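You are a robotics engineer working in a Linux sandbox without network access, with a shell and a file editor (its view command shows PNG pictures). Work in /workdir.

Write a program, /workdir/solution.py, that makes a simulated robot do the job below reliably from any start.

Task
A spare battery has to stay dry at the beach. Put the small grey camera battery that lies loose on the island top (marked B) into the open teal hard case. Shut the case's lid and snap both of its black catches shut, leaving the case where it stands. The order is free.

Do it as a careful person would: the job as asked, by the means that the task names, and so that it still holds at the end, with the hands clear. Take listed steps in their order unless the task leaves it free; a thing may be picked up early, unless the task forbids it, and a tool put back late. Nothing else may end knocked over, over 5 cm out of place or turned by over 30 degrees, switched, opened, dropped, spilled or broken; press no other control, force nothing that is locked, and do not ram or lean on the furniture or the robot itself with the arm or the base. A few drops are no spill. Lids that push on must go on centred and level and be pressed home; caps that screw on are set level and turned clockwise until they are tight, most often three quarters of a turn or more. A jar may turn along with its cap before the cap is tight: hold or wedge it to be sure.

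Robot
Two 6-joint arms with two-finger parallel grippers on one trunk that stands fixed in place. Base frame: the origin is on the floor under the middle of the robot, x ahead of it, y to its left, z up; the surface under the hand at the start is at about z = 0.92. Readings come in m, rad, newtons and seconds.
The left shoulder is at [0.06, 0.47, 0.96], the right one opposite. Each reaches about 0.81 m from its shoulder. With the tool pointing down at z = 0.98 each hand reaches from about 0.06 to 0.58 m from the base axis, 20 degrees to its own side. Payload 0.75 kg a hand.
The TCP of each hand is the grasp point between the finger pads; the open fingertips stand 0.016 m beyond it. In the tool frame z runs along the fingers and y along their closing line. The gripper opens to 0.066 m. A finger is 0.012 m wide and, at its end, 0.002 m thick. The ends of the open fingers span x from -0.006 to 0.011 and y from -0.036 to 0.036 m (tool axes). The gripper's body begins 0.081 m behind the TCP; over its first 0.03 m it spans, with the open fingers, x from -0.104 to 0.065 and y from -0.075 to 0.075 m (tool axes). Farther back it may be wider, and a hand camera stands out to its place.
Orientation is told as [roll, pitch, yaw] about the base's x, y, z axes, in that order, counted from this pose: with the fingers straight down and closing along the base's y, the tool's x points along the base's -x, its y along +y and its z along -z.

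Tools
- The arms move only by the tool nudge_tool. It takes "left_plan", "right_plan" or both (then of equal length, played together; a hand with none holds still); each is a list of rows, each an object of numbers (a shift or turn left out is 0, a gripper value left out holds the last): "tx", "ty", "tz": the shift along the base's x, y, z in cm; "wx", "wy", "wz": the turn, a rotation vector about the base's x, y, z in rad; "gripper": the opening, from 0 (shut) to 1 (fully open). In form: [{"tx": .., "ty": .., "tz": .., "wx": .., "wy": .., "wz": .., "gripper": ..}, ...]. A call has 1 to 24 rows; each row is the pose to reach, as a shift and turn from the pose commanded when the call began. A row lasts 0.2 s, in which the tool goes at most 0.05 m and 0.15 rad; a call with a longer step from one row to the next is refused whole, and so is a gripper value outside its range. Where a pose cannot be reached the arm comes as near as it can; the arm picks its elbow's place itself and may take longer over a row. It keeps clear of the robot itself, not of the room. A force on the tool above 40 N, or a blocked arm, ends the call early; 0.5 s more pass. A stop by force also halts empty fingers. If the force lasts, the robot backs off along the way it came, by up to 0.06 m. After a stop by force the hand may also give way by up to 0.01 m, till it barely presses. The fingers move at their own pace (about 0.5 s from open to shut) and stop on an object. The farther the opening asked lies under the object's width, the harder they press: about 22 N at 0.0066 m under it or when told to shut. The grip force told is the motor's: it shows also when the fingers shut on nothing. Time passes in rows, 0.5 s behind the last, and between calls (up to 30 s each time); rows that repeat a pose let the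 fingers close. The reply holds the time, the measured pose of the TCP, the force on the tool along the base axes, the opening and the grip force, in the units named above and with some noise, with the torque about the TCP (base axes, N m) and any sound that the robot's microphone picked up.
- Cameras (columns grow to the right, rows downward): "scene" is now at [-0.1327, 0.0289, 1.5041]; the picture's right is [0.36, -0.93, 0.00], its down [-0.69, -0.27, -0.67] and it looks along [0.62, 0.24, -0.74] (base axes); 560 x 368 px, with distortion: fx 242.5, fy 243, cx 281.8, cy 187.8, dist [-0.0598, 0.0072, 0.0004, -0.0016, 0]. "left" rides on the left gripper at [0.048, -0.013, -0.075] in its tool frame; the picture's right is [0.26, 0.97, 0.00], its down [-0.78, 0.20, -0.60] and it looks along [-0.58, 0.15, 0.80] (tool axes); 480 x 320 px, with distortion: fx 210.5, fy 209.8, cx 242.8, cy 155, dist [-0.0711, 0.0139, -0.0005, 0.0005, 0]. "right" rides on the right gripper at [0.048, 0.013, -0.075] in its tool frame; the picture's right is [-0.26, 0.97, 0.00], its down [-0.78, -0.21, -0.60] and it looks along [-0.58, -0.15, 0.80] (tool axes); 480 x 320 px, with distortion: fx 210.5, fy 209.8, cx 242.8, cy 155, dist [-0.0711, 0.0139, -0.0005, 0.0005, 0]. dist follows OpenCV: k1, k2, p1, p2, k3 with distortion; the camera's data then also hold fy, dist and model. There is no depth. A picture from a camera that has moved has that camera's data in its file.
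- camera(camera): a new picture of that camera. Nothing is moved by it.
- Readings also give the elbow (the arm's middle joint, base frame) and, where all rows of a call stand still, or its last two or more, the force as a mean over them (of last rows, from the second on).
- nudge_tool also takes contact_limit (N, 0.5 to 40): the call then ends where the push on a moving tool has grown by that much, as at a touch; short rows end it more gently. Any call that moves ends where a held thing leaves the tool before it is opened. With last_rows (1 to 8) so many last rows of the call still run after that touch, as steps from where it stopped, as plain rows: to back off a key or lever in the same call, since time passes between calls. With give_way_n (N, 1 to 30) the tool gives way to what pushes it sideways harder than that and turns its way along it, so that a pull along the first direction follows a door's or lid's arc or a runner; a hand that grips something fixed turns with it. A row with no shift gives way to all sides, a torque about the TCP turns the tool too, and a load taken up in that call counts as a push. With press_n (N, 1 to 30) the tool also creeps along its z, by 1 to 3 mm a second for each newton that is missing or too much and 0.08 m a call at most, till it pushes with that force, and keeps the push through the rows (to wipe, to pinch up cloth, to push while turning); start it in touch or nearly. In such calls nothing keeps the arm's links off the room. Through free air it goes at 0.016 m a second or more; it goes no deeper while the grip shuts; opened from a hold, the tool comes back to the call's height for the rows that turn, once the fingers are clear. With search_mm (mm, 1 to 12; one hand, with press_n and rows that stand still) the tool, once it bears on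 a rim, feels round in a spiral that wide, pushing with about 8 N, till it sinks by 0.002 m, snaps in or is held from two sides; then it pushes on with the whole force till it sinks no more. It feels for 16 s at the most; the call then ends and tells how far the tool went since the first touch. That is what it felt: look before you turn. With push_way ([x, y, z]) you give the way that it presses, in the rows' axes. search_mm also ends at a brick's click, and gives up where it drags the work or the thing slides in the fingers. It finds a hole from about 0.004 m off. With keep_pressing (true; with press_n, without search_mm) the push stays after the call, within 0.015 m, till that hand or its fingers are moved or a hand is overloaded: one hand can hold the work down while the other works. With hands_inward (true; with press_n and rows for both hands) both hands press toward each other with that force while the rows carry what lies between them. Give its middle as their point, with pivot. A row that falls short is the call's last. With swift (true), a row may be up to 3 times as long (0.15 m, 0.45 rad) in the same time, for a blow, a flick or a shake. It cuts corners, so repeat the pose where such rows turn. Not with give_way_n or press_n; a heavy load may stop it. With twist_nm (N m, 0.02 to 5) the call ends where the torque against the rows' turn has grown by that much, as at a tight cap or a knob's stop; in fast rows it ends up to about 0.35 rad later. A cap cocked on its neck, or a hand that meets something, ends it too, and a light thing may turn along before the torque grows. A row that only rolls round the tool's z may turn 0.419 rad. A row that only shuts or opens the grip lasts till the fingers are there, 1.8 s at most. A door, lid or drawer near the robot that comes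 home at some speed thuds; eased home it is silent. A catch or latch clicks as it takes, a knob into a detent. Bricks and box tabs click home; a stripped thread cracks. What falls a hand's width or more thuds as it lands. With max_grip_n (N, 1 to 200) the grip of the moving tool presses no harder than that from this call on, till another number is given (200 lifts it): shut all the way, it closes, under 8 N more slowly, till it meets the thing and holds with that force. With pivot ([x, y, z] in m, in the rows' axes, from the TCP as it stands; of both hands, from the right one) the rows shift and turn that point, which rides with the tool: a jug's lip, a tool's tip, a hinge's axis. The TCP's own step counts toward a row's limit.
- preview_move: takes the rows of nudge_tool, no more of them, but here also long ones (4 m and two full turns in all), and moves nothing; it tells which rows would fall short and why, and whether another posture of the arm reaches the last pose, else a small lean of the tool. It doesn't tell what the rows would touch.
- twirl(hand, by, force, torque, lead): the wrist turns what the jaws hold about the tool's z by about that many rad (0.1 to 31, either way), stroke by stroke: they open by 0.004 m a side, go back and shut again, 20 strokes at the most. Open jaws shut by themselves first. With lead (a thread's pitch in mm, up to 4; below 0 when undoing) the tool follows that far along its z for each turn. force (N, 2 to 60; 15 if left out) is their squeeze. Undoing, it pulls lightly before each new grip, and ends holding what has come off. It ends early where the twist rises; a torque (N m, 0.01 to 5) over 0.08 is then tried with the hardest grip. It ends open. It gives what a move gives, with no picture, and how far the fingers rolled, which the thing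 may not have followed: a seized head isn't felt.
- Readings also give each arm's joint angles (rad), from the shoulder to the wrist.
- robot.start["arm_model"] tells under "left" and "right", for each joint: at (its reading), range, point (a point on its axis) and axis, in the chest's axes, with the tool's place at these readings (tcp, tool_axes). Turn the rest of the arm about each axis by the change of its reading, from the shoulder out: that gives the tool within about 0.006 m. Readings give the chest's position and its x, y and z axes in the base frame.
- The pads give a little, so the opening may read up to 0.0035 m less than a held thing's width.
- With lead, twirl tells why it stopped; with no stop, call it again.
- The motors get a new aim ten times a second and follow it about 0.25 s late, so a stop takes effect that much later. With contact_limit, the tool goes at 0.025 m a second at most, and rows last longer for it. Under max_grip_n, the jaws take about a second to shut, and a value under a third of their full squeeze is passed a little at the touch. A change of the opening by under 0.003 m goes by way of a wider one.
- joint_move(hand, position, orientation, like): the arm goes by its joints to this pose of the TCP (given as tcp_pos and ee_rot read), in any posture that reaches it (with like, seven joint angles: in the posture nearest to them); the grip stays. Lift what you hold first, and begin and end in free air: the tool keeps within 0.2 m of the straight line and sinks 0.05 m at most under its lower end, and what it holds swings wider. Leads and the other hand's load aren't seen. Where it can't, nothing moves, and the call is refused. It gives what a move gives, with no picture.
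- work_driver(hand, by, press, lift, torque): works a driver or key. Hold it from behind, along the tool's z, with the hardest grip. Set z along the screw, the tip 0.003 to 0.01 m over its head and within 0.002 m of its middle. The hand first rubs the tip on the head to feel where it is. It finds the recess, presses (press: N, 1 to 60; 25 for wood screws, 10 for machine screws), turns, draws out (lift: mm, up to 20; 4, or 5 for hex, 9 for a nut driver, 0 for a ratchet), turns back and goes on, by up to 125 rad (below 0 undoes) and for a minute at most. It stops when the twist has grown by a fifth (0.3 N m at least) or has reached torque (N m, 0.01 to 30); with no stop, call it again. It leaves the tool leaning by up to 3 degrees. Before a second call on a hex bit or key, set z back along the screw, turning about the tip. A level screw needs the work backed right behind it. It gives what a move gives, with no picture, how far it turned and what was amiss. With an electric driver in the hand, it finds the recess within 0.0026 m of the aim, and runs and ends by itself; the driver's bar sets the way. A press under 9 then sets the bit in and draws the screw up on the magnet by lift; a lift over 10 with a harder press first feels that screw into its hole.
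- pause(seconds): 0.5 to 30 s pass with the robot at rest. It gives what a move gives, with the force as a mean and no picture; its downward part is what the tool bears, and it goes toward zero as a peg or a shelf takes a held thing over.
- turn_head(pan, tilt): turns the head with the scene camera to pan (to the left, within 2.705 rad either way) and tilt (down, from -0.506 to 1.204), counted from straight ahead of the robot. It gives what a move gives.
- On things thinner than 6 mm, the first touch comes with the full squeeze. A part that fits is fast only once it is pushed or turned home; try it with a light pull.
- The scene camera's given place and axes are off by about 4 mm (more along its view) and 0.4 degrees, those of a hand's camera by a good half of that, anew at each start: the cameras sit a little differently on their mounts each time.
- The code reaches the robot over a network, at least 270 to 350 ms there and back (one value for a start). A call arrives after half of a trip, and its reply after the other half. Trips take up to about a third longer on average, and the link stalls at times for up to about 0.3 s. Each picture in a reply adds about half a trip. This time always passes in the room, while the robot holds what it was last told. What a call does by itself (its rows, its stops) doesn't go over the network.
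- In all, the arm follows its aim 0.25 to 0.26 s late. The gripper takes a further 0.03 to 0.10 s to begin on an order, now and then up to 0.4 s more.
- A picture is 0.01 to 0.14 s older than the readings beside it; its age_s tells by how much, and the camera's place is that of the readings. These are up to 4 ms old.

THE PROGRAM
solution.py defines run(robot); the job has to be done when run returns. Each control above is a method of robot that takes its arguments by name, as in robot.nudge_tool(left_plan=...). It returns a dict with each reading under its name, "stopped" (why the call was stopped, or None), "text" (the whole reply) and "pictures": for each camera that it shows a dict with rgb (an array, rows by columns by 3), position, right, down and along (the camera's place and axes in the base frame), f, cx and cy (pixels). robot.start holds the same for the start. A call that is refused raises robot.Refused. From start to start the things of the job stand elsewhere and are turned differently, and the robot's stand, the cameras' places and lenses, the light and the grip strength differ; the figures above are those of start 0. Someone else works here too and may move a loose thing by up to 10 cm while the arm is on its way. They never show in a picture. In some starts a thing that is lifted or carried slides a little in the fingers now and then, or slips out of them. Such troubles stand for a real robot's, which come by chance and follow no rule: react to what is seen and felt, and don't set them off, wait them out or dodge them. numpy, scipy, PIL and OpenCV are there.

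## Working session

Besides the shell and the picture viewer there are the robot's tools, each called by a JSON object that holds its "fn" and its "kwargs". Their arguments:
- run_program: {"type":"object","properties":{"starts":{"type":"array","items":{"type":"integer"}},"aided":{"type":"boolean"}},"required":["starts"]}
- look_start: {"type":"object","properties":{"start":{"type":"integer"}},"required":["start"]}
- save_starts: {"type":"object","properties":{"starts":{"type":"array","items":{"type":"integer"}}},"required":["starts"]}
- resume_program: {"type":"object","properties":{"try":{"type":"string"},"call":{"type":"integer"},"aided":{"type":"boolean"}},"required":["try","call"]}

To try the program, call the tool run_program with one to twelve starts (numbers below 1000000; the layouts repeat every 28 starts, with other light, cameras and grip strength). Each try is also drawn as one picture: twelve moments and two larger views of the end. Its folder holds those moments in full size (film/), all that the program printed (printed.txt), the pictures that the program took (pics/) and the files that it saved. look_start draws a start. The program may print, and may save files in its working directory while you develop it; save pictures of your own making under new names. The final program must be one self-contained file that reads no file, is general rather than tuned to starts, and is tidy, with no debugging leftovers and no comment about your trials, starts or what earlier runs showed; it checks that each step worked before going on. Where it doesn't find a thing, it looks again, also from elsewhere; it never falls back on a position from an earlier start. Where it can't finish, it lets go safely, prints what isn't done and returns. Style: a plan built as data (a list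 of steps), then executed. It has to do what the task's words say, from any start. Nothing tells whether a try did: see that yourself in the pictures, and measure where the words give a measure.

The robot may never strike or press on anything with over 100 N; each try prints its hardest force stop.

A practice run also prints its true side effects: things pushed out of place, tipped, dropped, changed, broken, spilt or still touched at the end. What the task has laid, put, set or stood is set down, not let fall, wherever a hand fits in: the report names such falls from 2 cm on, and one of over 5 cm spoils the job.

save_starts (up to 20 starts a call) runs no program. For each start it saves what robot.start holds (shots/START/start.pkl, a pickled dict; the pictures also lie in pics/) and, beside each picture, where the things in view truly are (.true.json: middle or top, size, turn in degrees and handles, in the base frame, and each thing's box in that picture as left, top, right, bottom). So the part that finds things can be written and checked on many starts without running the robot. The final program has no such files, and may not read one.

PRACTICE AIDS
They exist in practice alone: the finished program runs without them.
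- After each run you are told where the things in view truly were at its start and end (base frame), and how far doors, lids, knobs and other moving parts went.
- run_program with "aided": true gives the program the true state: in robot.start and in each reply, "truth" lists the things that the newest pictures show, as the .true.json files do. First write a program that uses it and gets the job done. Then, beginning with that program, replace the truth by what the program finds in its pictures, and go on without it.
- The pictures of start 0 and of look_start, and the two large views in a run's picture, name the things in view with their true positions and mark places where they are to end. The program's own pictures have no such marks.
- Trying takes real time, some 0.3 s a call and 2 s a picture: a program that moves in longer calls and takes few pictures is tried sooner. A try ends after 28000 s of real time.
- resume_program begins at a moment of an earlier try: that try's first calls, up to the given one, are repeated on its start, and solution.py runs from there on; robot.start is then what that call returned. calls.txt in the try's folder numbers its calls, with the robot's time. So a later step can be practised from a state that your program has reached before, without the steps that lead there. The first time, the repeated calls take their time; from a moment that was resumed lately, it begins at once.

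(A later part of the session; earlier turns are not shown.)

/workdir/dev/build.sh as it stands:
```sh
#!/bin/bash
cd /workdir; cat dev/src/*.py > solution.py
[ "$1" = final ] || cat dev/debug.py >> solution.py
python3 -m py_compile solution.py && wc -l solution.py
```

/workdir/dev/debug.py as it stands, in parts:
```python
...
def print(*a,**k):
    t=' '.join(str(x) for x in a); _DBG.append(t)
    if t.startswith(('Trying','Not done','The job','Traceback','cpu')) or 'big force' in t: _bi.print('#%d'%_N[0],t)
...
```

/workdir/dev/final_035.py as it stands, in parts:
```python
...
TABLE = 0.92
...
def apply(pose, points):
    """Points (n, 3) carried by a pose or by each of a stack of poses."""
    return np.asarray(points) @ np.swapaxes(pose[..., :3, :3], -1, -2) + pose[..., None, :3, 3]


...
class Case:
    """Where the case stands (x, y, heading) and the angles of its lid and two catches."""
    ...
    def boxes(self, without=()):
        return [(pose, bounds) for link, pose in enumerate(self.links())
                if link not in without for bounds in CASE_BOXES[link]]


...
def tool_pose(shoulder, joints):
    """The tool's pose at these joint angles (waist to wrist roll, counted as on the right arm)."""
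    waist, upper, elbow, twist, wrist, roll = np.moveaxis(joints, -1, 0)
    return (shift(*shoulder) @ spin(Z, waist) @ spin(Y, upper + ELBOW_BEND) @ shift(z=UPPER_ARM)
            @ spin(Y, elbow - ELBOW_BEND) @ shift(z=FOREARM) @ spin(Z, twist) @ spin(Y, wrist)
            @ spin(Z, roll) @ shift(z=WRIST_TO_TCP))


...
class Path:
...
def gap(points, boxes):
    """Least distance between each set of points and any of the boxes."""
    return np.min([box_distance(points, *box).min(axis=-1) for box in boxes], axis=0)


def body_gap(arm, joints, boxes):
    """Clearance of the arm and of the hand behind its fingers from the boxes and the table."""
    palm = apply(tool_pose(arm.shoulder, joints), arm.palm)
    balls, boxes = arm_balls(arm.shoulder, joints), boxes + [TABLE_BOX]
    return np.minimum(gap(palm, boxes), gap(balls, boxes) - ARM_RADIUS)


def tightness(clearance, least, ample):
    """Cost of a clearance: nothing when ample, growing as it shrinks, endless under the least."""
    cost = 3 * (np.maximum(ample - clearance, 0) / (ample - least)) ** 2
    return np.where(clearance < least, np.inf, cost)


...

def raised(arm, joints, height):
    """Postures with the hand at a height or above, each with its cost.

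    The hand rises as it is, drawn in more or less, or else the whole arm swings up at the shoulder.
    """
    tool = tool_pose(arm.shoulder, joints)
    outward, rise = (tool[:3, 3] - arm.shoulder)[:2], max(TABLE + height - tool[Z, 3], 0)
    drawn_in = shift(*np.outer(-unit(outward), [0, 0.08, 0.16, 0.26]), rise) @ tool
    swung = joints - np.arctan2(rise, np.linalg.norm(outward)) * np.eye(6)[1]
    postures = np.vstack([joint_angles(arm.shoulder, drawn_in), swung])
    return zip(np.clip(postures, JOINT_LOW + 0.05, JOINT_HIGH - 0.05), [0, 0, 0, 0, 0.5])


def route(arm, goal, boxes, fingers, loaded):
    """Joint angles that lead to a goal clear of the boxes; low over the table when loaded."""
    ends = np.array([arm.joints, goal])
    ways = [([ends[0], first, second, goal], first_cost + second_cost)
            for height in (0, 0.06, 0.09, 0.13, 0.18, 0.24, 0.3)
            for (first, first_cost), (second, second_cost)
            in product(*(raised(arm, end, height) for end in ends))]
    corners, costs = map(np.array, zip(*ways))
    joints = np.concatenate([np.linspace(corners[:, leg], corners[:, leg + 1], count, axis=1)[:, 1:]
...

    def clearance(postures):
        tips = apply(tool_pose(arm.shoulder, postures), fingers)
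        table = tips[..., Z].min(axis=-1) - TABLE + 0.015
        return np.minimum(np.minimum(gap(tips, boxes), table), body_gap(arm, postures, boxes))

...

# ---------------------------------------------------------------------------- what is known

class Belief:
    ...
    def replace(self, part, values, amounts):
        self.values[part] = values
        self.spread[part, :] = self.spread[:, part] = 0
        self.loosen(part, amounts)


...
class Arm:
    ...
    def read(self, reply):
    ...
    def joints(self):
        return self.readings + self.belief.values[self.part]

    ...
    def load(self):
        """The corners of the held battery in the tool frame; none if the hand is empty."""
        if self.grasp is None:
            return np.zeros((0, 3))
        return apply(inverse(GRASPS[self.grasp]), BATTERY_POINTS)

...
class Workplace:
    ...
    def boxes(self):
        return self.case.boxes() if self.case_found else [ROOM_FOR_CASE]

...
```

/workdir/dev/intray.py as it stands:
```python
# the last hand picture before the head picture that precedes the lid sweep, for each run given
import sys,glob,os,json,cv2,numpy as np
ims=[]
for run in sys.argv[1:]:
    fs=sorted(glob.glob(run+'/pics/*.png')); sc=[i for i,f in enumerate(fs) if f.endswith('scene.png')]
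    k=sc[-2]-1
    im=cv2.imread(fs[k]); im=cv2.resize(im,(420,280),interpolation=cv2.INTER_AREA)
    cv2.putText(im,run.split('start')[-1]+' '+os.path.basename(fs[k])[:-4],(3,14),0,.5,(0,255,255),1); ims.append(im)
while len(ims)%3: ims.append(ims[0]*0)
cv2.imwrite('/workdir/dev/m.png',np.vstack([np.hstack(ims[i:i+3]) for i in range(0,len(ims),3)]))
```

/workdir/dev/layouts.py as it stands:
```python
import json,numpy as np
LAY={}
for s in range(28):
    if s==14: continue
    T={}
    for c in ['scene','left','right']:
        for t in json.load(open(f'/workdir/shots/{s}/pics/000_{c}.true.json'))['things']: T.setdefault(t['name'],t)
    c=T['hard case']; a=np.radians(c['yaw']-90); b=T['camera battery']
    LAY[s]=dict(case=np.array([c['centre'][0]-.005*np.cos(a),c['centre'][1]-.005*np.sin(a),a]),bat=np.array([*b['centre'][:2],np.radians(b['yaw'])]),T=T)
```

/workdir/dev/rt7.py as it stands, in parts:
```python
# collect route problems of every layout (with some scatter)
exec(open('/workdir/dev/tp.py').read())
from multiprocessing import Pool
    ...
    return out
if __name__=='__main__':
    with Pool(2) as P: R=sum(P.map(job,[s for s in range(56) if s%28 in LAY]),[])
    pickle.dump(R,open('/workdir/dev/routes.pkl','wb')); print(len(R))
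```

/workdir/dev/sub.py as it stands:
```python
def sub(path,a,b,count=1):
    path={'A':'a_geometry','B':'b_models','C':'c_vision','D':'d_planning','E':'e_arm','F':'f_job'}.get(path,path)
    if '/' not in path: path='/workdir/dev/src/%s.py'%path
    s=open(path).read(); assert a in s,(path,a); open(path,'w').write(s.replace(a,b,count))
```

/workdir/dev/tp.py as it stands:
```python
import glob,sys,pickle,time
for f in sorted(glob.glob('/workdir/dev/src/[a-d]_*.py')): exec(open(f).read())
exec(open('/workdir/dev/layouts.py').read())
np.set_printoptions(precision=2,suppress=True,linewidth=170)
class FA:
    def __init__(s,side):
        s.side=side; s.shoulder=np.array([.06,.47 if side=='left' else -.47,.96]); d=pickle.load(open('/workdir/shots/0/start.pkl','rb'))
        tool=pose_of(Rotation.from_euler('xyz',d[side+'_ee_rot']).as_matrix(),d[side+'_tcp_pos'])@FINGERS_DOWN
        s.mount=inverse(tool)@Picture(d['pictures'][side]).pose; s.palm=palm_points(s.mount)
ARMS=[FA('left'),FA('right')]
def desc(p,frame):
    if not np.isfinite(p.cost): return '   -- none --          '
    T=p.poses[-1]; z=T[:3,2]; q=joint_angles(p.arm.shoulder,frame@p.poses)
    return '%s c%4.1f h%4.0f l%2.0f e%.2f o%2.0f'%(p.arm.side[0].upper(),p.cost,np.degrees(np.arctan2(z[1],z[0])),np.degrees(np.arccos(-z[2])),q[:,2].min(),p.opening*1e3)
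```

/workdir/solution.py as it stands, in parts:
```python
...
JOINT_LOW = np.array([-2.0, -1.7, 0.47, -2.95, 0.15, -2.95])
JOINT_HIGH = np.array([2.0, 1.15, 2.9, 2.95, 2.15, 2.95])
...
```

```bash
cd /workdir && export OMP_NUM_THREADS=1 OPENBLAS_NUM_THREADS=1 && cat > dev/rt8.py <<'E'
exec(open('/workdir/dev/tp.py').read())
from multiprocessing import Pool
src=open('/workdir/dev/final_035.py').read(); src=src[src.index('def route('):src.index('# ---------------------------------------------------------------------------- what is known')]
def variant(extra):
    g=dict(globals()); exec(src.replace("    def clearance(postures):","    costs += %s\n    def clearance(postures):"%extra),g); return g['route']
V={'old':variant('0'),
   'a':variant('(np.maximum(0.85 - joints[..., 2].min(axis=-1), 0) / 0.25) ** 2'),
   'b':variant('(np.maximum(1.0 - joints[..., 2].min(axis=-1), 0) / 0.25) ** 2'),
   'c':variant('0.5*(np.maximum(1.0 - joints[..., 2].min(axis=-1), 0) / 0.25) ** 2')}
R=pickle.load(open('/workdir/dev/routes.pkl','rb'))
def job(r):
    s,name,side,st,en,cv,fing,loaded=r; a=ARMS[side=='right']; a.joints=st; boxes=Case(cv).boxes(); o=[]
    for k,f in V.items():
        try: c=np.vstack([st,f(a,en,boxes,fing,loaded)])
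        except Setback: o.append([np.nan]*5); continue
        J=np.vstack([np.linspace(c[i],c[i+1],20) for i in range(3)]); T=tool_pose(a.shoulder,J); tips=apply(T,fing)
        cl=np.minimum(np.minimum(gap(tips,boxes),tips[...,2].min(-1)-TABLE+.015),body_gap(a,J,boxes))
        o.append([J[:,2].min(),min(st[2],en[2]),cl.min(),min(cl[0],cl[-1]),T[:,2,3].max()-TABLE])
    return o
if __name__=='__main__':
    with Pool(2) as P: O=np.array(P.map(job,R))
    pickle.dump(O,open('/workdir/dev/routes_out.pkl','wb'))
    ld=np.array([r[7] for r in R])
    for i,k in enumerate(V):
        e,e0,cl,cl0,h=O[:,i].T
        print(k,'fail',np.isnan(e).sum(),'extra stretch <.65',((e<.65)&(e<e0-.02)).sum(),'<.75',((e<.75)&(e<e0-.02)).sum(),'ends<.65',(e0<.65).sum(),
          '| clr lost vs old >3mm',(cl<O[:,0,2]-.003).sum(),'& <25mm',((cl<O[:,0,2]-.003)&(cl<.025)).sum(),'gain',(cl>O[:,0,2]+.003).sum(),'mid<20mm',((cl<.02)&(cl<cl0-.002)).sum(),'loaded h %.3f'%np.nanmean(h[ld]))
E
time python3 dev/rt8.py 2>&1 | tail
```

```text
old fail 0 extra stretch <.65 21 <.75 26 ends<.65 3 | clr lost vs old >3mm 0 & <25mm 0 gain 0 mid<20mm 8 loaded h 0.112
a fail 0 extra stretch <.65 0 <.75 0 ends<.65 3 | clr lost vs old >3mm 14 & <25mm 10 gain 1 mid<20mm 10 loaded h 0.110
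b fail 0 extra stretch <.65 0 <.75 0 ends<.65 3 | clr lost vs old >3mm 18 & <25mm 12 gain 3 mid<20mm 11 loaded h 0.110
c fail 0 extra stretch <.65 0 <.75 0 ends<.65 3 | clr lost vs old >3mm 18 & <25mm 12 gain 1 mid<20mm 12 loaded h 0.110
real	1m47.450s
user	3m21.090s
sys	0m0.099s
```

```bash
cd /workdir && cmp solution.py dev/final_035.py && python3 - <<'E'
import pickle,numpy as np
np.set_printoptions(precision=3,suppress=True,linewidth=200)
R=pickle.load(open('dev/routes.pkl','rb')); O=pickle.load(open('dev/routes_out.pkl','rb'))
for r,o in zip(R,O):
    if not np.allclose(o[0],o[1]): print('%2d %-6s %-5s'%r[:3],'old e %.2f clr %.3f h %.2f'%tuple(o[0,[0,2,4]]),'| new e %.2f clr %.3f h %.2f'%tuple(o[1,[0,2,4]]),'| ends e %.2f clr %.3f'%tuple(o[0,[1,3]]))
E
```

```text
 0 carry  left  old e 0.68 clr 0.022 h 0.25 | new e 0.84 clr 0.022 h 0.25 | ends e 0.84 clr 0.039
 0 leave  left  old e 0.66 clr 0.034 h 0.26 | new e 0.84 clr 0.015 h 0.26 | ends e 0.84 clr 0.039
 3 carry  right old e 0.60 clr 0.028 h 0.13 | new e 0.79 clr 0.022 h 0.10 | ends e 0.79 clr 0.028
 3 leave  right old e 0.61 clr 0.024 h 0.28 | new e 0.75 clr 0.021 h 0.31 | ends e 0.79 clr 0.028
 6 pinch  left  old e 0.69 clr 0.042 h 0.18 | new e 0.92 clr 0.031 h 0.16 | ends e 0.96 clr 0.042
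 9 carry  right old e 0.52 clr 0.039 h 0.12 | new e 0.85 clr 0.023 h 0.10 | ends e 0.85 clr 0.039
11 carry  left  old e 0.61 clr 0.018 h 0.30 | new e 0.96 clr 0.018 h 0.30 | ends e 1.10 clr 0.026
12 carry  right old e 0.52 clr 0.028 h 0.13 | new e 0.72 clr 0.023 h 0.10 | ends e 0.72 clr 0.028
12 pinch  right old e 0.52 clr 0.024 h 0.18 | new e 0.71 clr 0.024 h 0.14 | ends e 0.71 clr 0.024
19 carry  left  old e 0.53 clr 0.039 h 0.13 | new e 0.78 clr 0.035 h 0.10 | ends e 0.78 clr 0.039
25 carry  left  old e 0.57 clr 0.039 h 0.13 | new e 0.84 clr 0.039 h 0.13 | ends e 0.84 clr 0.039
27 carry  right old e 0.53 clr 0.034 h 0.13 | new e 0.78 clr 0.034 h 0.13 | ends e 0.78 clr 0.034
28 carry  left  old e 0.65 clr 0.030 h 0.25 | new e 0.82 clr 0.017 h 0.24 | ends e 0.82 clr 0.030
28 pinch  left  old e 0.57 clr 0.036 h 0.15 | new e 0.63 clr 0.036 h 0.18 | ends e 0.63 clr 0.036
31 carry  right old e 0.60 clr 0.028 h 0.13 | new e 0.79 clr 0.027 h 0.13 | ends e 0.79 clr 0.028
31 leave  right old e 0.61 clr 0.024 h 0.28 | new e 0.75 clr 0.021 h 0.31 | ends e 0.79 clr 0.028
31 pinch  right old e 0.68 clr 0.030 h 0.18 | new e 0.86 clr 0.030 h 0.15 | ends e 0.86 clr 0.030
33 carry  right old e 0.68 clr 0.032 h 0.06 | new e 0.68 clr 0.031 h 0.06 | ends e 0.68 clr 0.032
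37 carry  right old e 0.52 clr 0.038 h 0.12 | new e 0.86 clr 0.023 h 0.10 | ends e 0.86 clr 0.039
39 carry  left  old e 0.62 clr 0.019 h 0.30 | new e 0.96 clr 0.019 h 0.30 | ends e 1.10 clr 0.026
40 carry  right old e 0.62 clr 0.028 h 0.13 | new e 0.80 clr 0.023 h 0.10 | ends e 0.80 clr 0.028
40 pinch  right old e 0.52 clr 0.029 h 0.18 | new e 0.76 clr 0.029 h 0.14 | ends e 0.83 clr 0.029
45 carry  left  old e 0.62 clr 0.028 h 0.13 | new e 0.84 clr 0.025 h 0.13 | ends e 0.84 clr 0.028
47 carry  left  old e 0.63 clr 0.039 h 0.13 | new e 0.84 clr 0.034 h 0.10 | ends e 0.84 clr 0.039
47 pinch  left  old e 0.80 clr 0.042 h 0.18 | new e 0.94 clr 0.035 h 0.15 | ends e 0.94 clr 0.042
51 carry  left  old e 0.52 clr 0.026 h 0.13 | new e 1.14 clr 0.026 h 0.13 | ends e 1.14 clr 0.026
53 carry  left  old e 0.64 clr 0.024 h 0.09 | new e 0.84 clr 0.028 h 0.10 | ends e 0.84 clr 0.039
55 carry  right old e 0.64 clr 0.039 h 0.13 | new e 0.85 clr 0.038 h 0.13 | ends e 0.85 clr 0.039
```

```bash
cd /workdir && export OMP_NUM_THREADS=1 OPENBLAS_NUM_THREADS=1 && cat > dev/rt9.py <<'E'
exec(open('/workdir/dev/tp.py').read())
src=open('/workdir/dev/final_035.py').read(); src=src[src.index('def raised('):src.index('# ---------------------------------------------------------------------------- what is known')]
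def variant(extra,fine=False):
    s=src.replace("    def clearance(postures):","    costs += %s\n    def clearance(postures):"%extra)
    if fine: s=s.replace('[0, 0.08, 0.16, 0.26]','[0, 0.03, 0.08, 0.16, 0.26]').replace('[0, 0, 0, 0, 0.5]','[0, 0, 0, 0, 0, 0.5]')
    g=dict(globals()); exec(s,g); return g['route']
st='(np.maximum(%s - joints[..., 2].min(axis=-1), 0) / %s) ** 2'
V={'old':variant('0'),'d':variant(st%(.7,.15)),'df':variant(st%(.7,.15),True),'af':variant(st%(.85,.25),True)}
R=pickle.load(open('/workdir/dev/routes.pkl','rb')); O=pickle.load(open('/workdir/dev/routes_out.pkl','rb'))
for r,o in zip(R,O):
    if np.allclose(o[0],o[1]): continue
    s,name,side,s0,en,cv,fing,loaded=r; a=ARMS[side=='right']; a.joints=s0; boxes=Case(cv).boxes(); t='%2d %-6s'%(s,name)
    for k,f in V.items():
        c=np.vstack([s0,f(a,en,boxes,fing,loaded)])
        J=np.vstack([np.linspace(c[i],c[i+1],20) for i in range(3)]); T=tool_pose(a.shoulder,J); tips=apply(T,fing)
        cl=np.minimum(np.minimum(gap(tips,boxes),tips[...,2].min(-1)-TABLE+.015),body_gap(a,J,boxes))
        t+=' | %s e%.2f c%2.0f'%(k,J[:,2].min(),cl.min()*1e3)
    print(t)
E
time python3 dev/rt9.py
```

```text
 0 carry  | old e0.68 c22 | d e0.68 c22 | df e0.68 c22 | af e0.84 c22
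 0 leave  | old e0.66 c34 | d e0.84 c15 | df e0.84 c15 | af e0.84 c15
 3 carry  | old e0.60 c28 | d e0.60 c28 | df e0.60 c28 | af e0.79 c24
 3 leave  | old e0.61 c24 | d e0.75 c21 | df e0.75 c21 | af e0.75 c21
 6 pinch  | old e0.69 c42 | d e0.69 c42 | df e0.69 c42 | af e0.96 c39
 9 carry  | old e0.52 c39 | d e0.85 c23 | df e0.85 c23 | af e0.85 c23
11 carry  | old e0.61 c18 | d e0.96 c18 | df e0.96 c18 | af e0.96 c18
12 carry  | old e0.52 c28 | d e0.72 c23 | df e0.72 c23 | af e0.72 c23
12 pinch  | old e0.52 c24 | d e0.71 c24 | df e0.71 c24 | af e0.71 c24
19 carry  | old e0.53 c39 | d e0.78 c35 | df e0.78 c39 | af e0.78 c39
25 carry  | old e0.57 c39 | d e0.67 c39 | df e0.84 c39 | af e0.84 c39
27 carry  | old e0.53 c34 | d e0.78 c34 | df e0.78 c34 | af e0.78 c34
28 carry  | old e0.65 c30 | d e0.65 c30 | df e0.65 c30 | af e0.82 c17
28 pinch  | old e0.57 c36 | d e0.63 c36 | df e0.63 c34 | af e0.63 c36
31 carry  | old e0.60 c28 | d e0.60 c28 | df e0.60 c28 | af e0.79 c27
31 leave  | old e0.61 c24 | d e0.75 c21 | df e0.75 c21 | af e0.75 c21
31 pinch  | old e0.68 c30 | d e0.68 c30 | df e0.68 c30 | af e0.86 c30
33 carry  | old e0.68 c32 | d e0.68 c32 | df e0.68 c32 | af e0.68 c32
37 carry  | old e0.52 c38 | d e0.86 c23 | df e0.72 c39 | af e0.84 c39
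39 carry  | old e0.62 c19 | d e0.96 c19 | df e0.96 c19 | af e0.96 c19
40 carry  | old e0.62 c28 | d e0.80 c23 | df e0.80 c23 | af e0.80 c23
40 pinch  | old e0.52 c29 | d e0.76 c29 | df e0.76 c29 | af e0.83 c29
45 carry  | old e0.62 c28 | d e0.62 c28 | df e0.84 c28 | af e0.84 c28
47 carry  | old e0.63 c39 | d e0.84 c34 | df e0.84 c39 | af e0.84 c39
47 pinch  | old e0.80 c42 | d e0.80 c42 | df e0.94 c42 | af e0.94 c42
51 carry  | old e0.52 c26 | d e1.14 c26 | df e1.08 c26 | af e1.08 c26
53 carry  | old e0.64 c24 | d e0.70 c39 | df e0.70 c39 | af e0.84 c39
55 carry  | old e0.64 c39 | d e0.81 c38 | df e0.81 c39 | af e0.85 c39
real	0m44.885s
user	0m44.668s
sys	0m0.112s
```

```bash
cd /workdir && export OMP_NUM_THREADS=1 OPENBLAS_NUM_THREADS=1 && python3 - <<'E'
s=open('dev/rt8.py').read()
a=s.index("src=open("); b=s.index("R=pickle.load")
new='''src=open('/workdir/dev/final_035.py').read(); src=src[src.index('def raised('):src.index('# ---------------------------------------------------------------------------- what is known')]
def variant(extra,fine=False,peak=0):
    s=src.replace("    def clearance(postures):","    costs += %s\\n    def clearance(postures):"%extra)
    if fine: s=s.replace('[0, 0.08, 0.16, 0.26]','[0, 0.03, 0.08, 0.16, 0.26]').replace('[0, 0, 0, 0, 0.5]','[0, 0, 0, 0, 0, 0.5]')
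    s=s.replace("cost = costs[index] + 2 * tightness(clearance(joints[index]), least, 0.045).mean()","t = tightness(clearance(joints[index]), least, 0.045); cost = costs[index] + 2 * t.mean()"+(" + %s * t.max()"%peak if peak else ""))
    g=dict(globals()); exec(s,g); return g['route']
st='(np.maximum(0.85 - joints[..., 2].min(axis=-1), 0) / 0.25) ** 2'
V={'old':variant('0'),'af':variant(st,True),'afp':variant(st,True,.3)}
'''
open('dev/rt10.py','w').write((s[:a]+new+s[b:]).replace('routes_out','routes_out2'))
E
time python3 dev/rt10.py; python3 - <<'E'
import pickle,numpy as np
R=pickle.load(open('/workdir/dev/routes.pkl','rb')); O=pickle.load(open('/workdir/dev/routes_out2.pkl','rb'))
for r,o in zip(R,O):
    if o[2,2]<o[0,2]-.003 or o[2,2]<.02 and o[2,2]<o[2,3]-.002 or (r[7] and o[2,4]>o[0,4]+.01) or o[2,0]<min(.75,o[2,1]-.02): print('%2d %-6s %-5s'%r[:3],'old e %.2f clr %.3f h %.2f'%tuple(o[0,[0,2,4]]),'| new e %.2f clr %.3f h %.2f'%tuple(o[2,[0,2,4]]),'| ends e %.2f clr %.3f'%tuple(o[0,[1,3]]))
E
```

```text
old fail 0 extra stretch <.65 21 <.75 26 ends<.65 3 | clr lost vs old >3mm 0 & <25mm 0 gain 0 mid<20mm 8 loaded h 0.112
af fail 0 extra stretch <.65 0 <.75 0 ends<.65 3 | clr lost vs old >3mm 20 & <25mm 8 gain 13 mid<20mm 10 loaded h 0.112
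afp fail 0 extra stretch <.65 0 <.75 0 ends<.65 3 | clr lost vs old >3mm 9 & <25mm 4 gain 29 mid<20mm 5 loaded h 0.115
 0 carry  left  old e 0.68 clr 0.022 h 0.25 | new e 0.84 clr 0.039 h 0.30 | ends e 0.84 clr 0.039
 0 leave  left  old e 0.66 clr 0.034 h 0.26 | new e 0.81 clr 0.026 h 0.31 | ends e 0.84 clr 0.039
 1 carry  right old e 0.97 clr 0.033 h 0.11 | new e 0.97 clr 0.039 h 0.13 | ends e 0.97 clr 0.039
 2 carry  right old e 1.10 clr 0.038 h 0.05 | new e 1.06 clr 0.039 h 0.06 | ends e 1.10 clr 0.039
 3 carry  right old e 0.60 clr 0.028 h 0.13 | new e 0.79 clr 0.024 h 0.10 | ends e 0.79 clr 0.028
 9 carry  right old e 0.52 clr 0.039 h 0.12 | new e 0.85 clr 0.039 h 0.13 | ends e 0.85 clr 0.039
10 carry  right old e 0.98 clr 0.032 h 0.11 | new e 0.98 clr 0.039 h 0.13 | ends e 0.98 clr 0.039
10 lift   right old e 1.14 clr 0.044 h 0.16 | new e 1.14 clr 0.040 h 0.15 | ends e 1.14 clr 0.044
11 carry  left  old e 0.61 clr 0.018 h 0.30 | new e 0.96 clr 0.018 h 0.30 | ends e 1.10 clr 0.026
12 carry  right old e 0.52 clr 0.028 h 0.13 | new e 0.72 clr 0.023 h 0.10 | ends e 0.72 clr 0.028
15 carry  left  old e 0.90 clr 0.033 h 0.11 | new e 0.90 clr 0.039 h 0.13 | ends e 0.90 clr 0.039
18 carry  right old e 0.80 clr 0.034 h 0.11 | new e 0.80 clr 0.039 h 0.13 | ends e 0.80 clr 0.039
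22 carry  right old e 0.99 clr 0.031 h 0.06 | new e 1.03 clr 0.031 h 0.09 | ends e 1.03 clr 0.031
24 pick   left  old e 1.04 clr 0.050 h 0.26 | new e 1.04 clr 0.046 h 0.26 | ends e 1.04 clr 0.063
26 carry  right old e 1.00 clr 0.038 h 0.05 | new e 1.00 clr 0.039 h 0.06 | ends e 1.00 clr 0.039
28 carry  left  old e 0.65 clr 0.030 h 0.25 | new e 0.82 clr 0.017 h 0.24 | ends e 0.82 clr 0.030
29 carry  right old e 0.97 clr 0.033 h 0.11 | new e 0.97 clr 0.039 h 0.13 | ends e 0.97 clr 0.039
36 carry  left  old e 0.70 clr 0.015 h 0.13 | new e 0.70 clr 0.015 h 0.13 | ends e 0.70 clr 0.033
37 carry  right old e 0.52 clr 0.038 h 0.12 | new e 0.84 clr 0.039 h 0.13 | ends e 0.86 clr 0.039
38 lift   right old e 1.12 clr 0.044 h 0.16 | new e 1.12 clr 0.040 h 0.15 | ends e 1.12 clr 0.044
39 carry  left  old e 0.62 clr 0.019 h 0.30 | new e 0.96 clr 0.019 h 0.30 | ends e 1.10 clr 0.026
40 carry  right old e 0.62 clr 0.028 h 0.13 | new e 0.80 clr 0.023 h 0.10 | ends e 0.80 clr 0.028
43 carry  left  old e 0.91 clr 0.033 h 0.11 | new e 0.91 clr 0.039 h 0.13 | ends e 0.91 clr 0.039
44 carry  left  old e 0.66 clr 0.023 h 0.13 | new e 0.66 clr 0.039 h 0.18 | ends e 0.66 clr 0.039
46 carry  right old e 0.75 clr 0.025 h 0.10 | new e 0.75 clr 0.039 h 0.13 | ends e 0.75 clr 0.039
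52 pick   left  old e 1.04 clr 0.048 h 0.26 | new e 1.04 clr 0.044 h 0.26 | ends e 1.04 clr 0.064
53 carry  left  old e 0.64 clr 0.024 h 0.09 | new e 0.84 clr 0.039 h 0.13 | ends e 0.84 clr 0.039
54 carry  left  old e 0.91 clr 0.014 h 0.30 | new e 0.91 clr 0.014 h 0.30 | ends e 0.91 clr 0.027
real	1m47.627s
user	3m19.764s
sys	0m0.097s
```

```bash
cd /workdir && python3 - <<'E'
import sys; sys.path.insert(0,'dev')
from sub import sub
sub('D','''def strain(joints):
''','''def stretch(joints, ample):
    """Cost of a nearly straight elbow, at which the joints' friction reads as a great force."""
    return (np.maximum(ample - joints[..., 2].min(axis=-1), 0) / 0.25) ** 2


def strain(joints):
''')
sub('D','''    stretch = np.maximum(1.0 - joints[..., 2].min(axis=-1), 0) / 0.25
    cost = stretch ** 2 + 0.05''','''    cost = stretch(joints, 1.0) + 0.05''')
sub('D','[0, 0.08, 0.16, 0.26]','[0, 0.03, 0.08, 0.16, 0.26]')
sub('D','''    return zip(np.clip(postures, JOINT_LOW + 0.05, JOINT_HIGH - 0.05), [0, 0, 0, 0, 0.5])''',
 '''    costs = [0] * len(drawn_in) + [0.5]
    return zip(np.clip(postures, JOINT_LOW + 0.05, JOINT_HIGH - 0.05), costs)''')
sub('D','''              + 10 * loaded * (places[..., Z].max(axis=1) - TABLE))''','''              + 10 * loaded * (places[..., Z].max(axis=1) - TABLE) + stretch(joints, 0.85))''')
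sub('D','''        cost = costs[index] + 2 * tightness(clearance(joints[index]), least, 0.045).mean()
''','''        crowding = tightness(clearance(joints[index]), least, 0.045)
        cost = costs[index] + 2 * crowding.mean() + 0.3 * crowding.max()
''')
E
dev/build.sh final && diff dev/final_035.py solution.py; grep -cE '_DBG|BIAS|truth' solution.py; awk 'length>100' solution.py | wc -l; cp solution.py dev/final_038.py
```

```text
1535 solution.py
690a691,695
> def stretch(joints, ample):
>     """Cost of a nearly straight elbow, at which the joints' friction reads as a great force."""
>     return (np.maximum(ample - joints[..., 2].min(axis=-1), 0) / 0.25) ** 2
> 
> 
695,696c700
<     stretch = np.maximum(1.0 - joints[..., 2].min(axis=-1), 0) / 0.25
<     cost = stretch ** 2 + 0.05 * np.abs(joints[..., 0, 3] + joints[..., 0, 5])
---
>     cost = stretch(joints, 1.0) + 0.05 * np.abs(joints[..., 0, 3] + joints[..., 0, 5])
941c945
<     drawn_in = shift(*np.outer(-unit(outward), [0, 0.08, 0.16, 0.26]), rise) @ tool
---
>     drawn_in = shift(*np.outer(-unit(outward), [0, 0.03, 0.08, 0.16, 0.26]), rise) @ tool
944c948,949
<     return zip(np.clip(postures, JOINT_LOW + 0.05, JOINT_HIGH - 0.05), [0, 0, 0, 0, 0.5])
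---
>     costs = [0] * len(drawn_in) + [0.5]
>     return zip(np.clip(postures, JOINT_LOW + 0.05, JOINT_HIGH - 0.05), costs)
959c964
<               + 10 * loaded * (places[..., Z].max(axis=1) - TABLE))
---
>               + 10 * loaded * (places[..., Z].max(axis=1) - TABLE) + stretch(joints, 0.85))
971c976,977
<         cost = costs[index] + 2 * tightness(clearance(joints[index]), least, 0.045).mean()
---
>         crowding = tightness(clearance(joints[index]), least, 0.045)
>         cost = costs[index] + 2 * crowding.mean() + 0.3 * crowding.max()
0
0
```

{"fn": "run_program", "kwargs": {"starts": [14006,14009,14010,14011,14012,14013,14015,14016,14017,14018]}}

```text
start 14006: the program ran to its end; ended at 253 s after 146 calls; force stops 0; side effects: none; picture: runs/038_start14006/film.png
truly, at the start (base frame, m): camera battery middle [0.541, -0.222, 0.929], turned -59.0 degrees; hard case middle [0.457, 0.015, 0.945], turned -145.0 degrees; hard case lid middle [0.51, -0.061, 1.037], turned to 100.4 degrees (shut 0.0, open 120.0); left case catch middle [0.452, 0.119, 0.948], turned to 80.0 degrees (shut 0.0, open 80.0); right case catch middle [0.362, 0.056, 0.948], turned to 80.0 degrees (shut 0.0, open 80.0); tripod leg middle [0.64, -0.357, 0.95], turned to -0.0 degrees (shut -60.0, open 60.0); tripod leg middle [0.672, -0.342, 0.996], turned to -0.0 degrees (shut -60.0, open 60.0); wallet middle [0.6, 0.27, 0.929], turned -76.0 degrees; tripod head middle [0.722, -0.334, 1.132], turned to 12.0 degrees (shut -45.0, open 45.0); tripod leg middle [0.705, -0.326, 1.042], turned to -0.0 degrees (shut -60.0, open 60.0)
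truly, at the end (base frame, m): hard case middle [0.459, 0.014, 0.945], turned -145.0 degrees; hard case lid middle [0.461, 0.01, 0.977], turned to -0.0 degrees (shut 0.0, open 120.0); left case catch middle [0.464, 0.103, 0.969], turned to 0.1 degrees (shut 0.0, open 80.0); right case catch middle [0.374, 0.04, 0.969], turned to 0.0 degrees (shut 0.0, open 80.0)
truly, parts that move: hard case lid turns from 0 (shut) to 120 (open) degrees: 100.4 at the start, -0 to 100.5 on the way, -0 at the end; left case catch turns from 0 (shut) to 80 (open) degrees: 80 at the start, 0.1 to 80 on the way, 0.1 at the end; right case catch turns from 0 (shut) to 80 (open) degrees: 80 at the start, 0 to 80 on the way, 0 at the end; tripod leg turns from -60 (shut) to 60 (open) degrees: -0 at the start, -0 to -0 on the way, -0 at the end; tripod leg turns from -60 (shut) to 60 (open) degrees: -0 at the start, -0 to -0 on the way, -0 at the end; tripod head turns from -45 (shut) to 45 (open) degrees: 12 at the start, 12 to 12 on the way, 12 at the end; tripod leg turns from -60 (shut) to 60 (open) degrees: -0 at the start, -0 to -0 on the way, -0 at the end; tripod leg turns from -60 (shut) to 60 (open) degrees: -0 at the start, -0 to -0 on the way, -0 at the end
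The job is done.

start 14009: the program ran to its end; ended at 214 s after 126 calls; force stops 0; side effects: none; picture: runs/038_start14009/film.png
truly, at the start (base frame, m): camera battery middle [0.621, -0.312, 0.929], turned 14.0 degrees; hard case middle [0.457, 0.016, 0.945], turned 4.0 degrees; hard case lid middle [0.451, 0.109, 1.037], turned to 100.4 degrees (shut 0.0, open 120.0); left case catch middle [0.409, -0.076, 0.948], turned to 80.0 degrees (shut 0.0, open 80.0); right case catch middle [0.519, -0.068, 0.948], turned to 80.0 degrees (shut 0.0, open 80.0)
truly, at the end (base frame, m): hard case middle [0.458, 0.015, 0.945], turned 4.0 degrees; hard case lid middle [0.458, 0.019, 0.977], turned to -0.0 degrees (shut 0.0, open 120.0); left case catch middle [0.408, -0.058, 0.969], turned to 0.0 degrees (shut 0.0, open 80.0); right case catch middle [0.517, -0.051, 0.969], turned to 0.0 degrees (shut 0.0, open 80.0)
truly, parts that move: hard case lid turns from 0 (shut) to 120 (open) degrees: 100.4 at the start, -0 to 100.4 on the way, -0 at the end; left case catch turns from 0 (shut) to 80 (open) degrees: 80 at the start, 0 to 80 on the way, 0 at the end; right case catch turns from 0 (shut) to 80 (open) degrees: 80 at the start, 0 to 80 on the way, 0 at the end; tripod leg turns from -60 (shut) to 60 (open) degrees: 0 at the start, 0 to 0 on the way, 0 at the end; tripod leg turns from -60 (shut) to 60 (open) degrees: -0 at the start, -0 to -0 on the way, -0 at the end; island top drawer slides from 0 (shut) to 380 (open) mm: 0 at the start, 0 to 0 on the way, 0 at the end; tripod leg turns from -60 (shut) to 60 (open) degrees: -0 at the start, -0 to -0 on the way, -0 at the end; tripod leg turns from -60 (shut) to 60 (open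) degrees: -0 at the start, -0 to -0 on the way, -0 at the end
The job is done.

start 14010: the program ran to its end; ended at 267 s after 149 calls; force stops 0; side effects: none; picture: runs/038_start14010/film.png
truly, at the start (base frame, m): camera battery middle [0.518, -0.318, 0.929], turned 66.0 degrees; hard case middle [0.504, -0.08, 0.945], turned -63.0 degrees; hard case lid middle [0.586, -0.038, 1.037], turned to 100.4 degrees (shut 0.0, open 120.0); left case catch middle [0.4, -0.071, 0.948], turned to 80.0 degrees (shut 0.0, open 80.0); right case catch middle [0.45, -0.169, 0.948], turned to 80.0 degrees (shut 0.0, open 80.0); wallet middle [0.53, 0.19, 0.929], turned -76.0 degrees
truly, at the end (base frame, m): hard case middle [0.509, -0.077, 0.945], turned -65.0 degrees; hard case lid middle [0.512, -0.076, 0.977], turned to -0.0 degrees (shut 0.0, open 120.0); left case catch middle [0.422, -0.057, 0.969], turned to 0.0 degrees (shut 0.0, open 80.0); right case catch middle [0.469, -0.157, 0.969], turned to 0.0 degrees (shut 0.0, open 80.0)
truly, parts that move: hard case lid turns from 0 (shut) to 120 (open) degrees: 100.4 at the start, -0 to 100.4 on the way, -0 at the end; left case catch turns from 0 (shut) to 80 (open) degrees: 80 at the start, 0 to 80 on the way, 0 at the end; right case catch turns from 0 (shut) to 80 (open) degrees: 80 at the start, 0 to 80 on the way, 0 at the end; tripod leg turns from -60 (shut) to 60 (open) degrees: 0 at the start, 0 to 0 on the way, 0 at the end; tripod leg turns from -60 (shut) to 60 (open) degrees: -0 at the start, -0 to -0 on the way, -0 at the end; tripod leg turns from -60 (shut) to 60 (open) degrees: -0 at the start, -0 to -0 on the way, -0 at the end; tripod leg turns from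 -60 (shut) to 60 (open) degrees: -0 at the start, -0 to -0 on the way, -0 at the end; tripod leg turns from -60 (shut) to 60 (open) degrees: -0 at the start, -0 to -0 on the way, -0 at the end
The job is done.

start 14011: the program ran to its end; ended at 274 s after 148 calls; force stops 0; side effects: none; picture: runs/038_start14011/film.png
truly, at the start (base frame, m): camera battery middle [0.525, -0.139, 0.929], turned 144.0 degrees; hard case middle [0.422, 0.129, 0.945], turned 151.0 degrees; hard case lid middle [0.377, 0.048, 1.037], turned to 100.4 degrees (shut 0.0, open 120.0); left case catch middle [0.513, 0.179, 0.948], turned to 80.0 degrees (shut 0.0, open 80.0); right case catch middle [0.417, 0.233, 0.948], turned to 80.0 degrees (shut 0.0, open 80.0); wallet middle [0.6, 0.395, 0.929], turned -76.0 degrees
truly, at the end (base frame, m): hard case middle [0.425, 0.13, 0.945], turned 151.0 degrees; hard case lid middle [0.423, 0.127, 0.977], turned to -0.0 degrees (shut 0.0, open 120.0); left case catch middle [0.507, 0.165, 0.969], turned to 0.1 degrees (shut 0.0, open 80.0); right case catch middle [0.411, 0.218, 0.969], turned to 0.0 degrees (shut 0.0, open 80.0); wallet middle [0.6, 0.395, 0.929], turned -76.0 degrees
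truly, parts that move: hard case lid turns from 0 (shut) to 120 (open) degrees: 100.4 at the start, -0 to 100.6 on the way, -0 at the end; left case catch turns from 0 (shut) to 80 (open) degrees: 80 at the start, 0.1 to 80 on the way, 0.1 at the end; right case catch turns from 0 (shut) to 80 (open) degrees: 80 at the start, 0 to 80 on the way, 0 at the end; tripod leg turns from -60 (shut) to 60 (open) degrees: -0 at the start, -0 to -0 on the way, -0 at the end; tripod leg turns from -60 (shut) to 60 (open) degrees: -0 at the start, -0 to -0 on the way, -0 at the end; tripod leg turns from -60 (shut) to 60 (open) degrees: 0 at the start, 0 to 0 on the way, 0 at the end; tripod leg turns from -60 (shut) to 60 (open) degrees: -0 at the start, -0 to -0 on the way, -0 at the end; tripod leg turns from -60 (shut) to 60 (open) degrees: -0 at the start, -0 to -0 on the way, -0 at the end
The job is done.

start 14012: the program ran to its end; ended at 234 s after 127 calls; force stops 0; side effects: none; picture: runs/038_start14012/film.png
truly, at the start (base frame, m): camera battery middle [0.565, -0.343, 0.929], turned 72.0 degrees; hard case middle [0.42, -0.053, 0.945], turned 114.0 degrees; hard case lid middle [0.335, -0.09, 1.037], turned to 100.4 degrees (shut 0.0, open 120.0); left case catch middle [0.522, -0.068, 0.948], turned to 80.0 degrees (shut 0.0, open 80.0); right case catch middle [0.478, 0.033, 0.948], turned to 80.0 degrees (shut 0.0, open 80.0); tripod leg middle [0.69, -0.407, 0.95], turned to -0.0 degrees (shut -60.0, open 60.0)
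truly, at the end (base frame, m): hard case middle [0.422, -0.054, 0.945], turned 113.0 degrees; hard case lid middle [0.418, -0.055, 0.977], turned to -0.0 degrees (shut 0.0, open 120.0); left case catch middle [0.508, -0.077, 0.969], turned to 0.0 degrees (shut 0.0, open 80.0); right case catch middle [0.465, 0.024, 0.969], turned to 0.0 degrees (shut 0.0, open 80.0)
truly, parts that move: hard case lid turns from 0 (shut) to 120 (open) degrees: 100.4 at the start, -0 to 100.4 on the way, -0 at the end; left case catch turns from 0 (shut) to 80 (open) degrees: 80 at the start, 0 to 80 on the way, 0 at the end; right case catch turns from 0 (shut) to 80 (open) degrees: 80 at the start, 0 to 80 on the way, 0 at the end; tripod leg turns from -60 (shut) to 60 (open) degrees: -0 at the start, -0 to -0 on the way, 0 at the end; tripod leg turns from -60 (shut) to 60 (open) degrees: -0 at the start, -0 to -0 on the way, -0 at the end; tripod leg turns from -60 (shut) to 60 (open) degrees: -0 at the start, -0 to -0 on the way, -0 at the end; tripod leg turns from -60 (shut) to 60 (open) degrees: -0 at the start, -0 to -0 on the way, -0 at the end; tripod leg turns from -60 (shut) to 60 (open) degrees: -0 at the start, -0 to -0 on the way, -0 at the end
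The job is done.

start 14013: the program ran to its end; ended at 290 s after 155 calls; force stops 0; side effects: none; picture: runs/038_start14013/film.png
truly, at the start (base frame, m): camera battery middle [0.555, -0.078, 0.929], turned -115.0 degrees; hard case middle [0.502, 0.122, 0.945], turned -74.0 degrees; hard case lid middle [0.591, 0.147, 1.037], turned to 100.4 degrees (shut 0.0, open 120.0); left case catch middle [0.403, 0.151, 0.948], turned to 80.0 degrees (shut 0.0, open 80.0); right case catch middle [0.433, 0.045, 0.948], turned to 80.0 degrees (shut 0.0, open 80.0)
truly, at the end (base frame, m): hard case middle [0.504, 0.12, 0.945], turned -74.0 degrees; hard case lid middle [0.508, 0.121, 0.977], turned to -0.0 degrees (shut 0.0, open 120.0); left case catch middle [0.422, 0.154, 0.969], turned to 0.0 degrees (shut 0.0, open 80.0); right case catch middle [0.451, 0.048, 0.969], turned to 0.1 degrees (shut 0.0, open 80.0); wallet middle [0.583, 0.44, 0.929], turned -76.0 degrees
truly, parts that move: hard case lid turns from 0 (shut) to 120 (open) degrees: 100.4 at the start, -0 to 100.4 on the way, -0 at the end; left case catch turns from 0 (shut) to 80 (open) degrees: 80 at the start, 0 to 80 on the way, 0 at the end; right case catch turns from 0 (shut) to 80 (open) degrees: 80 at the start, 0.1 to 80 on the way, 0.1 at the end; tripod leg turns from -60 (shut) to 60 (open) degrees: 0 at the start, 0 to 0 on the way, 0 at the end; tripod leg turns from -60 (shut) to 60 (open) degrees: -0 at the start, -0 to -0 on the way, -0 at the end; tripod leg turns from -60 (shut) to 60 (open) degrees: -0 at the start, -0 to -0 on the way, -0 at the end; tripod leg turns from -60 (shut) to 60 (open) degrees: -0 at the start, -0 to -0 on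 the way, -0 at the end; tripod leg turns from -60 (shut) to 60 (open) degrees: -0 at the start, -0 to -0 on the way, -0 at the end
The job is done.

start 14015: the program ran to its end; ended at 278 s after 146 calls; force stops 0; side effects: none; picture: runs/038_start14015/film.png
truly, at the start (base frame, m): camera battery middle [0.52, -0.23, 0.929], turned 145.0 degrees; hard case middle [0.587, 0.166, 0.945], turned -140.0 degrees; hard case lid middle [0.646, 0.095, 1.037], turned to 100.4 degrees (shut 0.0, open 120.0); left case catch middle [0.572, 0.268, 0.948], turned to 80.0 degrees (shut 0.0, open 80.0); right case catch middle [0.488, 0.198, 0.948], turned to 80.0 degrees (shut 0.0, open 80.0); tripod leg middle [0.69, -0.407, 0.95], turned to -0.0 degrees (shut -60.0, open 60.0)
truly, at the end (base frame, m): hard case middle [0.587, 0.166, 0.945], turned -140.0 degrees; hard case lid middle [0.589, 0.163, 0.977], turned to -0.0 degrees (shut 0.0, open 120.0); left case catch middle [0.584, 0.255, 0.969], turned to 0.0 degrees (shut 0.0, open 80.0); right case catch middle [0.499, 0.185, 0.969], turned to 0.0 degrees (shut 0.0, open 80.0)
truly, parts that move: hard case lid turns from 0 (shut) to 120 (open) degrees: 100.4 at the start, -0 to 100.4 on the way, -0 at the end; left case catch turns from 0 (shut) to 80 (open) degrees: 80 at the start, 0 to 80 on the way, 0 at the end; right case catch turns from 0 (shut) to 80 (open) degrees: 80 at the start, 0 to 80 on the way, 0 at the end; tripod leg turns from -60 (shut) to 60 (open) degrees: -0 at the start, -0 to -0 on the way, 0 at the end; tripod leg turns from -60 (shut) to 60 (open) degrees: -0 at the start, -0 to -0 on the way, -0 at the end; tripod leg turns from -60 (shut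) to 60 (open) degrees: 0 at the start, 0 to 0 on the way, 0 at the end; tripod leg turns from -60 (shut) to 60 (open) degrees: -0 at the start, -0 to -0 on the way, -0 at the end; tripod leg turns from -60 (shut) to 60 (open) degrees: -0 at the start, -0 to -0 on the way, -0 at the end
The job is done.

start 14016: the program ran to its end; ended at 280 s after 151 calls; force stops 0; side effects: none; picture: runs/038_start14016/film.png
truly, at the start (base frame, m): camera battery middle [0.504, -0.106, 0.929], turned 108.0 degrees; hard case middle [0.511, 0.274, 0.945], turned -33.0 degrees; hard case lid middle [0.562, 0.352, 1.037], turned to 100.4 degrees (shut 0.0, open 120.0); left case catch middle [0.417, 0.23, 0.948], turned to 80.0 degrees (shut 0.0, open 80.0); right case catch middle [0.509, 0.17, 0.948], turned to 80.0 degrees (shut 0.0, open 80.0)
truly, at the end (base frame, m): hard case middle [0.522, 0.269, 0.945], turned -33.0 degrees; hard case lid middle [0.524, 0.272, 0.977], turned to -0.0 degrees (shut 0.0, open 120.0); left case catch middle [0.437, 0.24, 0.969], turned to 0.0 degrees (shut 0.0, open 80.0); right case catch middle [0.53, 0.18, 0.969], turned to 0.0 degrees (shut 0.0, open 80.0)
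truly, parts that move: hard case lid turns from 0 (shut) to 120 (open) degrees: 100.4 at the start, -0 to 100.7 on the way, -0 at the end; left case catch turns from 0 (shut) to 80 (open) degrees: 80 at the start, 0 to 80 on the way, 0 at the end; right case catch turns from 0 (shut) to 80 (open) degrees: 80 at the start, 0 to 80 on the way, 0 at the end; tripod leg turns from -60 (shut) to 60 (open) degrees: 0 at the start, 0 to 0 on the way, 0 at the end; tripod leg turns from -60 (shut) to 60 (open) degrees: -0 at the start, -0 to -0 on the way, -0 at the end; tripod leg turns from -60 (shut) to 60 (open) degrees: -0 at the start, -0 to -0 on the way, -0 at the end; tripod leg turns from -60 (shut) to 60 (open) degrees: -0 at the start, -0 to -0 on the way, -0 at the end; tripod leg turns from -60 (shut) to 60 (open) degrees: -0 at the start, -0 to -0 on the way, -0 at the end
The job is done.

start 14017: the program ran to its end; ended at 245 s after 127 calls; force stops 0; side effects: none; picture: runs/038_start14017/film.png
truly, at the start (base frame, m): camera battery middle [0.495, -0.086, 0.929], turned -44.0 degrees; hard case middle [0.533, 0.221, 0.945], turned -1.0 degrees; hard case lid middle [0.534, 0.314, 1.037], turned to 100.4 degrees (shut 0.0, open 120.0); left case catch middle [0.477, 0.134, 0.948], turned to 80.0 degrees (shut 0.0, open 80.0); right case catch middle [0.587, 0.133, 0.948], turned to 80.0 degrees (shut 0.0, open 80.0)
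truly, at the end (base frame, m): hard case middle [0.537, 0.216, 0.945], turned 0.0 degrees; hard case lid middle [0.537, 0.22, 0.977], turned to -0.0 degrees (shut 0.0, open 120.0); left case catch middle [0.482, 0.146, 0.969], turned to 0.0 degrees (shut 0.0, open 80.0); right case catch middle [0.592, 0.146, 0.969], turned to 0.0 degrees (shut 0.0, open 80.0); wallet middle [0.543, 0.49, 0.929], turned -76.0 degrees
truly, parts that move: hard case lid turns from 0 (shut) to 120 (open) degrees: 100.4 at the start, -0 to 100.4 on the way, -0 at the end; left case catch turns from 0 (shut) to 80 (open) degrees: 80 at the start, 0 to 80 on the way, 0 at the end; right case catch turns from 0 (shut) to 80 (open) degrees: 80 at the start, 0 to 80 on the way, 0 at the end; tripod leg turns from -60 (shut) to 60 (open) degrees: 0 at the start, 0 to 0 on the way, 0 at the end; island top drawer slides from 0 (shut) to 380 (open) mm: 0 at the start, 0 to 0 on the way, 0 at the end; tripod leg turns from -60 (shut) to 60 (open) degrees: -0 at the start, -0 to -0 on the way, -0 at the end; tripod leg turns from -60 (shut) to 60 (open) degrees: -0 at the start, -0 to -0 on the way, -0 at the end; tripod leg turns from -60 (shut) to 60 (open) degrees: -0 at the start, -0 to -0 on the way, -0 at the end
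The job is done.

start 14018: the program ran to its end; ended at 210 s after 123 calls; force stops 0; side effects: none; picture: runs/038_start14018/film.png
truly, at the start (base frame, m): camera battery middle [0.483, -0.208, 0.929], turned -140.0 degrees; hard case middle [0.413, 0.065, 0.945], turned -69.0 degrees; hard case lid middle [0.5, 0.099, 1.037], turned to 100.4 degrees (shut 0.0, open 120.0); left case catch middle [0.312, 0.084, 0.948], turned to 80.0 degrees (shut 0.0, open 80.0); right case catch middle [0.352, -0.018, 0.948], turned to 80.0 degrees (shut 0.0, open 80.0); wallet middle [0.6, 0.4, 0.929], turned -76.0 degrees; tripod leg middle [0.64, -0.357, 0.95], turned to -0.0 degrees (shut -60.0, open 60.0); tripod leg middle [0.672, -0.342, 0.996], turned to -0.0 degrees (shut -60.0, open 60.0); tripod head middle [0.722, -0.334, 1.132], turned to 12.0 degrees (shut -45.0, open 45.0); tripod leg middle [0.705, -0.326, 1.042], turned to -0.0 degrees (shut -60.0, open 60.0)
truly, at the end (base frame, m): hard case middle [0.414, 0.064, 0.945], turned -68.0 degrees; hard case lid middle [0.418, 0.065, 0.977], turned to -0.0 degrees (shut 0.0, open 120.0); left case catch middle [0.329, 0.089, 0.969], turned to 0.0 degrees (shut 0.0, open 80.0); right case catch middle [0.369, -0.013, 0.969], turned to 0.0 degrees (shut 0.0, open 80.0); wallet middle [0.6, 0.4, 0.929], turned -76.0 degrees
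truly, parts that move: hard case lid turns from 0 (shut) to 120 (open) degrees: 100.4 at the start, -0 to 100.4 on the way, -0 at the end; left case catch turns from 0 (shut) to 80 (open) degrees: 80 at the start, 0 to 80 on the way, 0 at the end; right case catch turns from 0 (shut) to 80 (open) degrees: 80 at the start, 0 to 80 on the way, 0 at the end; tripod leg turns from -60 (shut) to 60 (open) degrees: -0 at the start, -0 to -0 on the way, -0 at the end; tripod leg turns from -60 (shut) to 60 (open) degrees: -0 at the start, -0 to -0 on the way, -0 at the end; tripod head turns from -45 (shut) to 45 (open) degrees: 12 at the start, 12 to 12 on the way, 12 at the end; tripod leg turns from -60 (shut) to 60 (open) degrees: -0 at the start, -0 to -0 on the way, -0 at the end; tripod leg turns from -60 (shut) to 60 (open) degrees: 0 at the start, 0 to 0 on the way, 0 at the end
The job is done.
```

```bash
cd /workdir && python3 dev/intray.py runs/038_start* && python3 -c "
import cv2; im=cv2.imread('dev/m.png'); cv2.imwrite('dev/m.png',cv2.resize(im,None,fx=.7,fy=.7,interpolation=cv2.INTER_AREA))"
```

```text
(no output)
```

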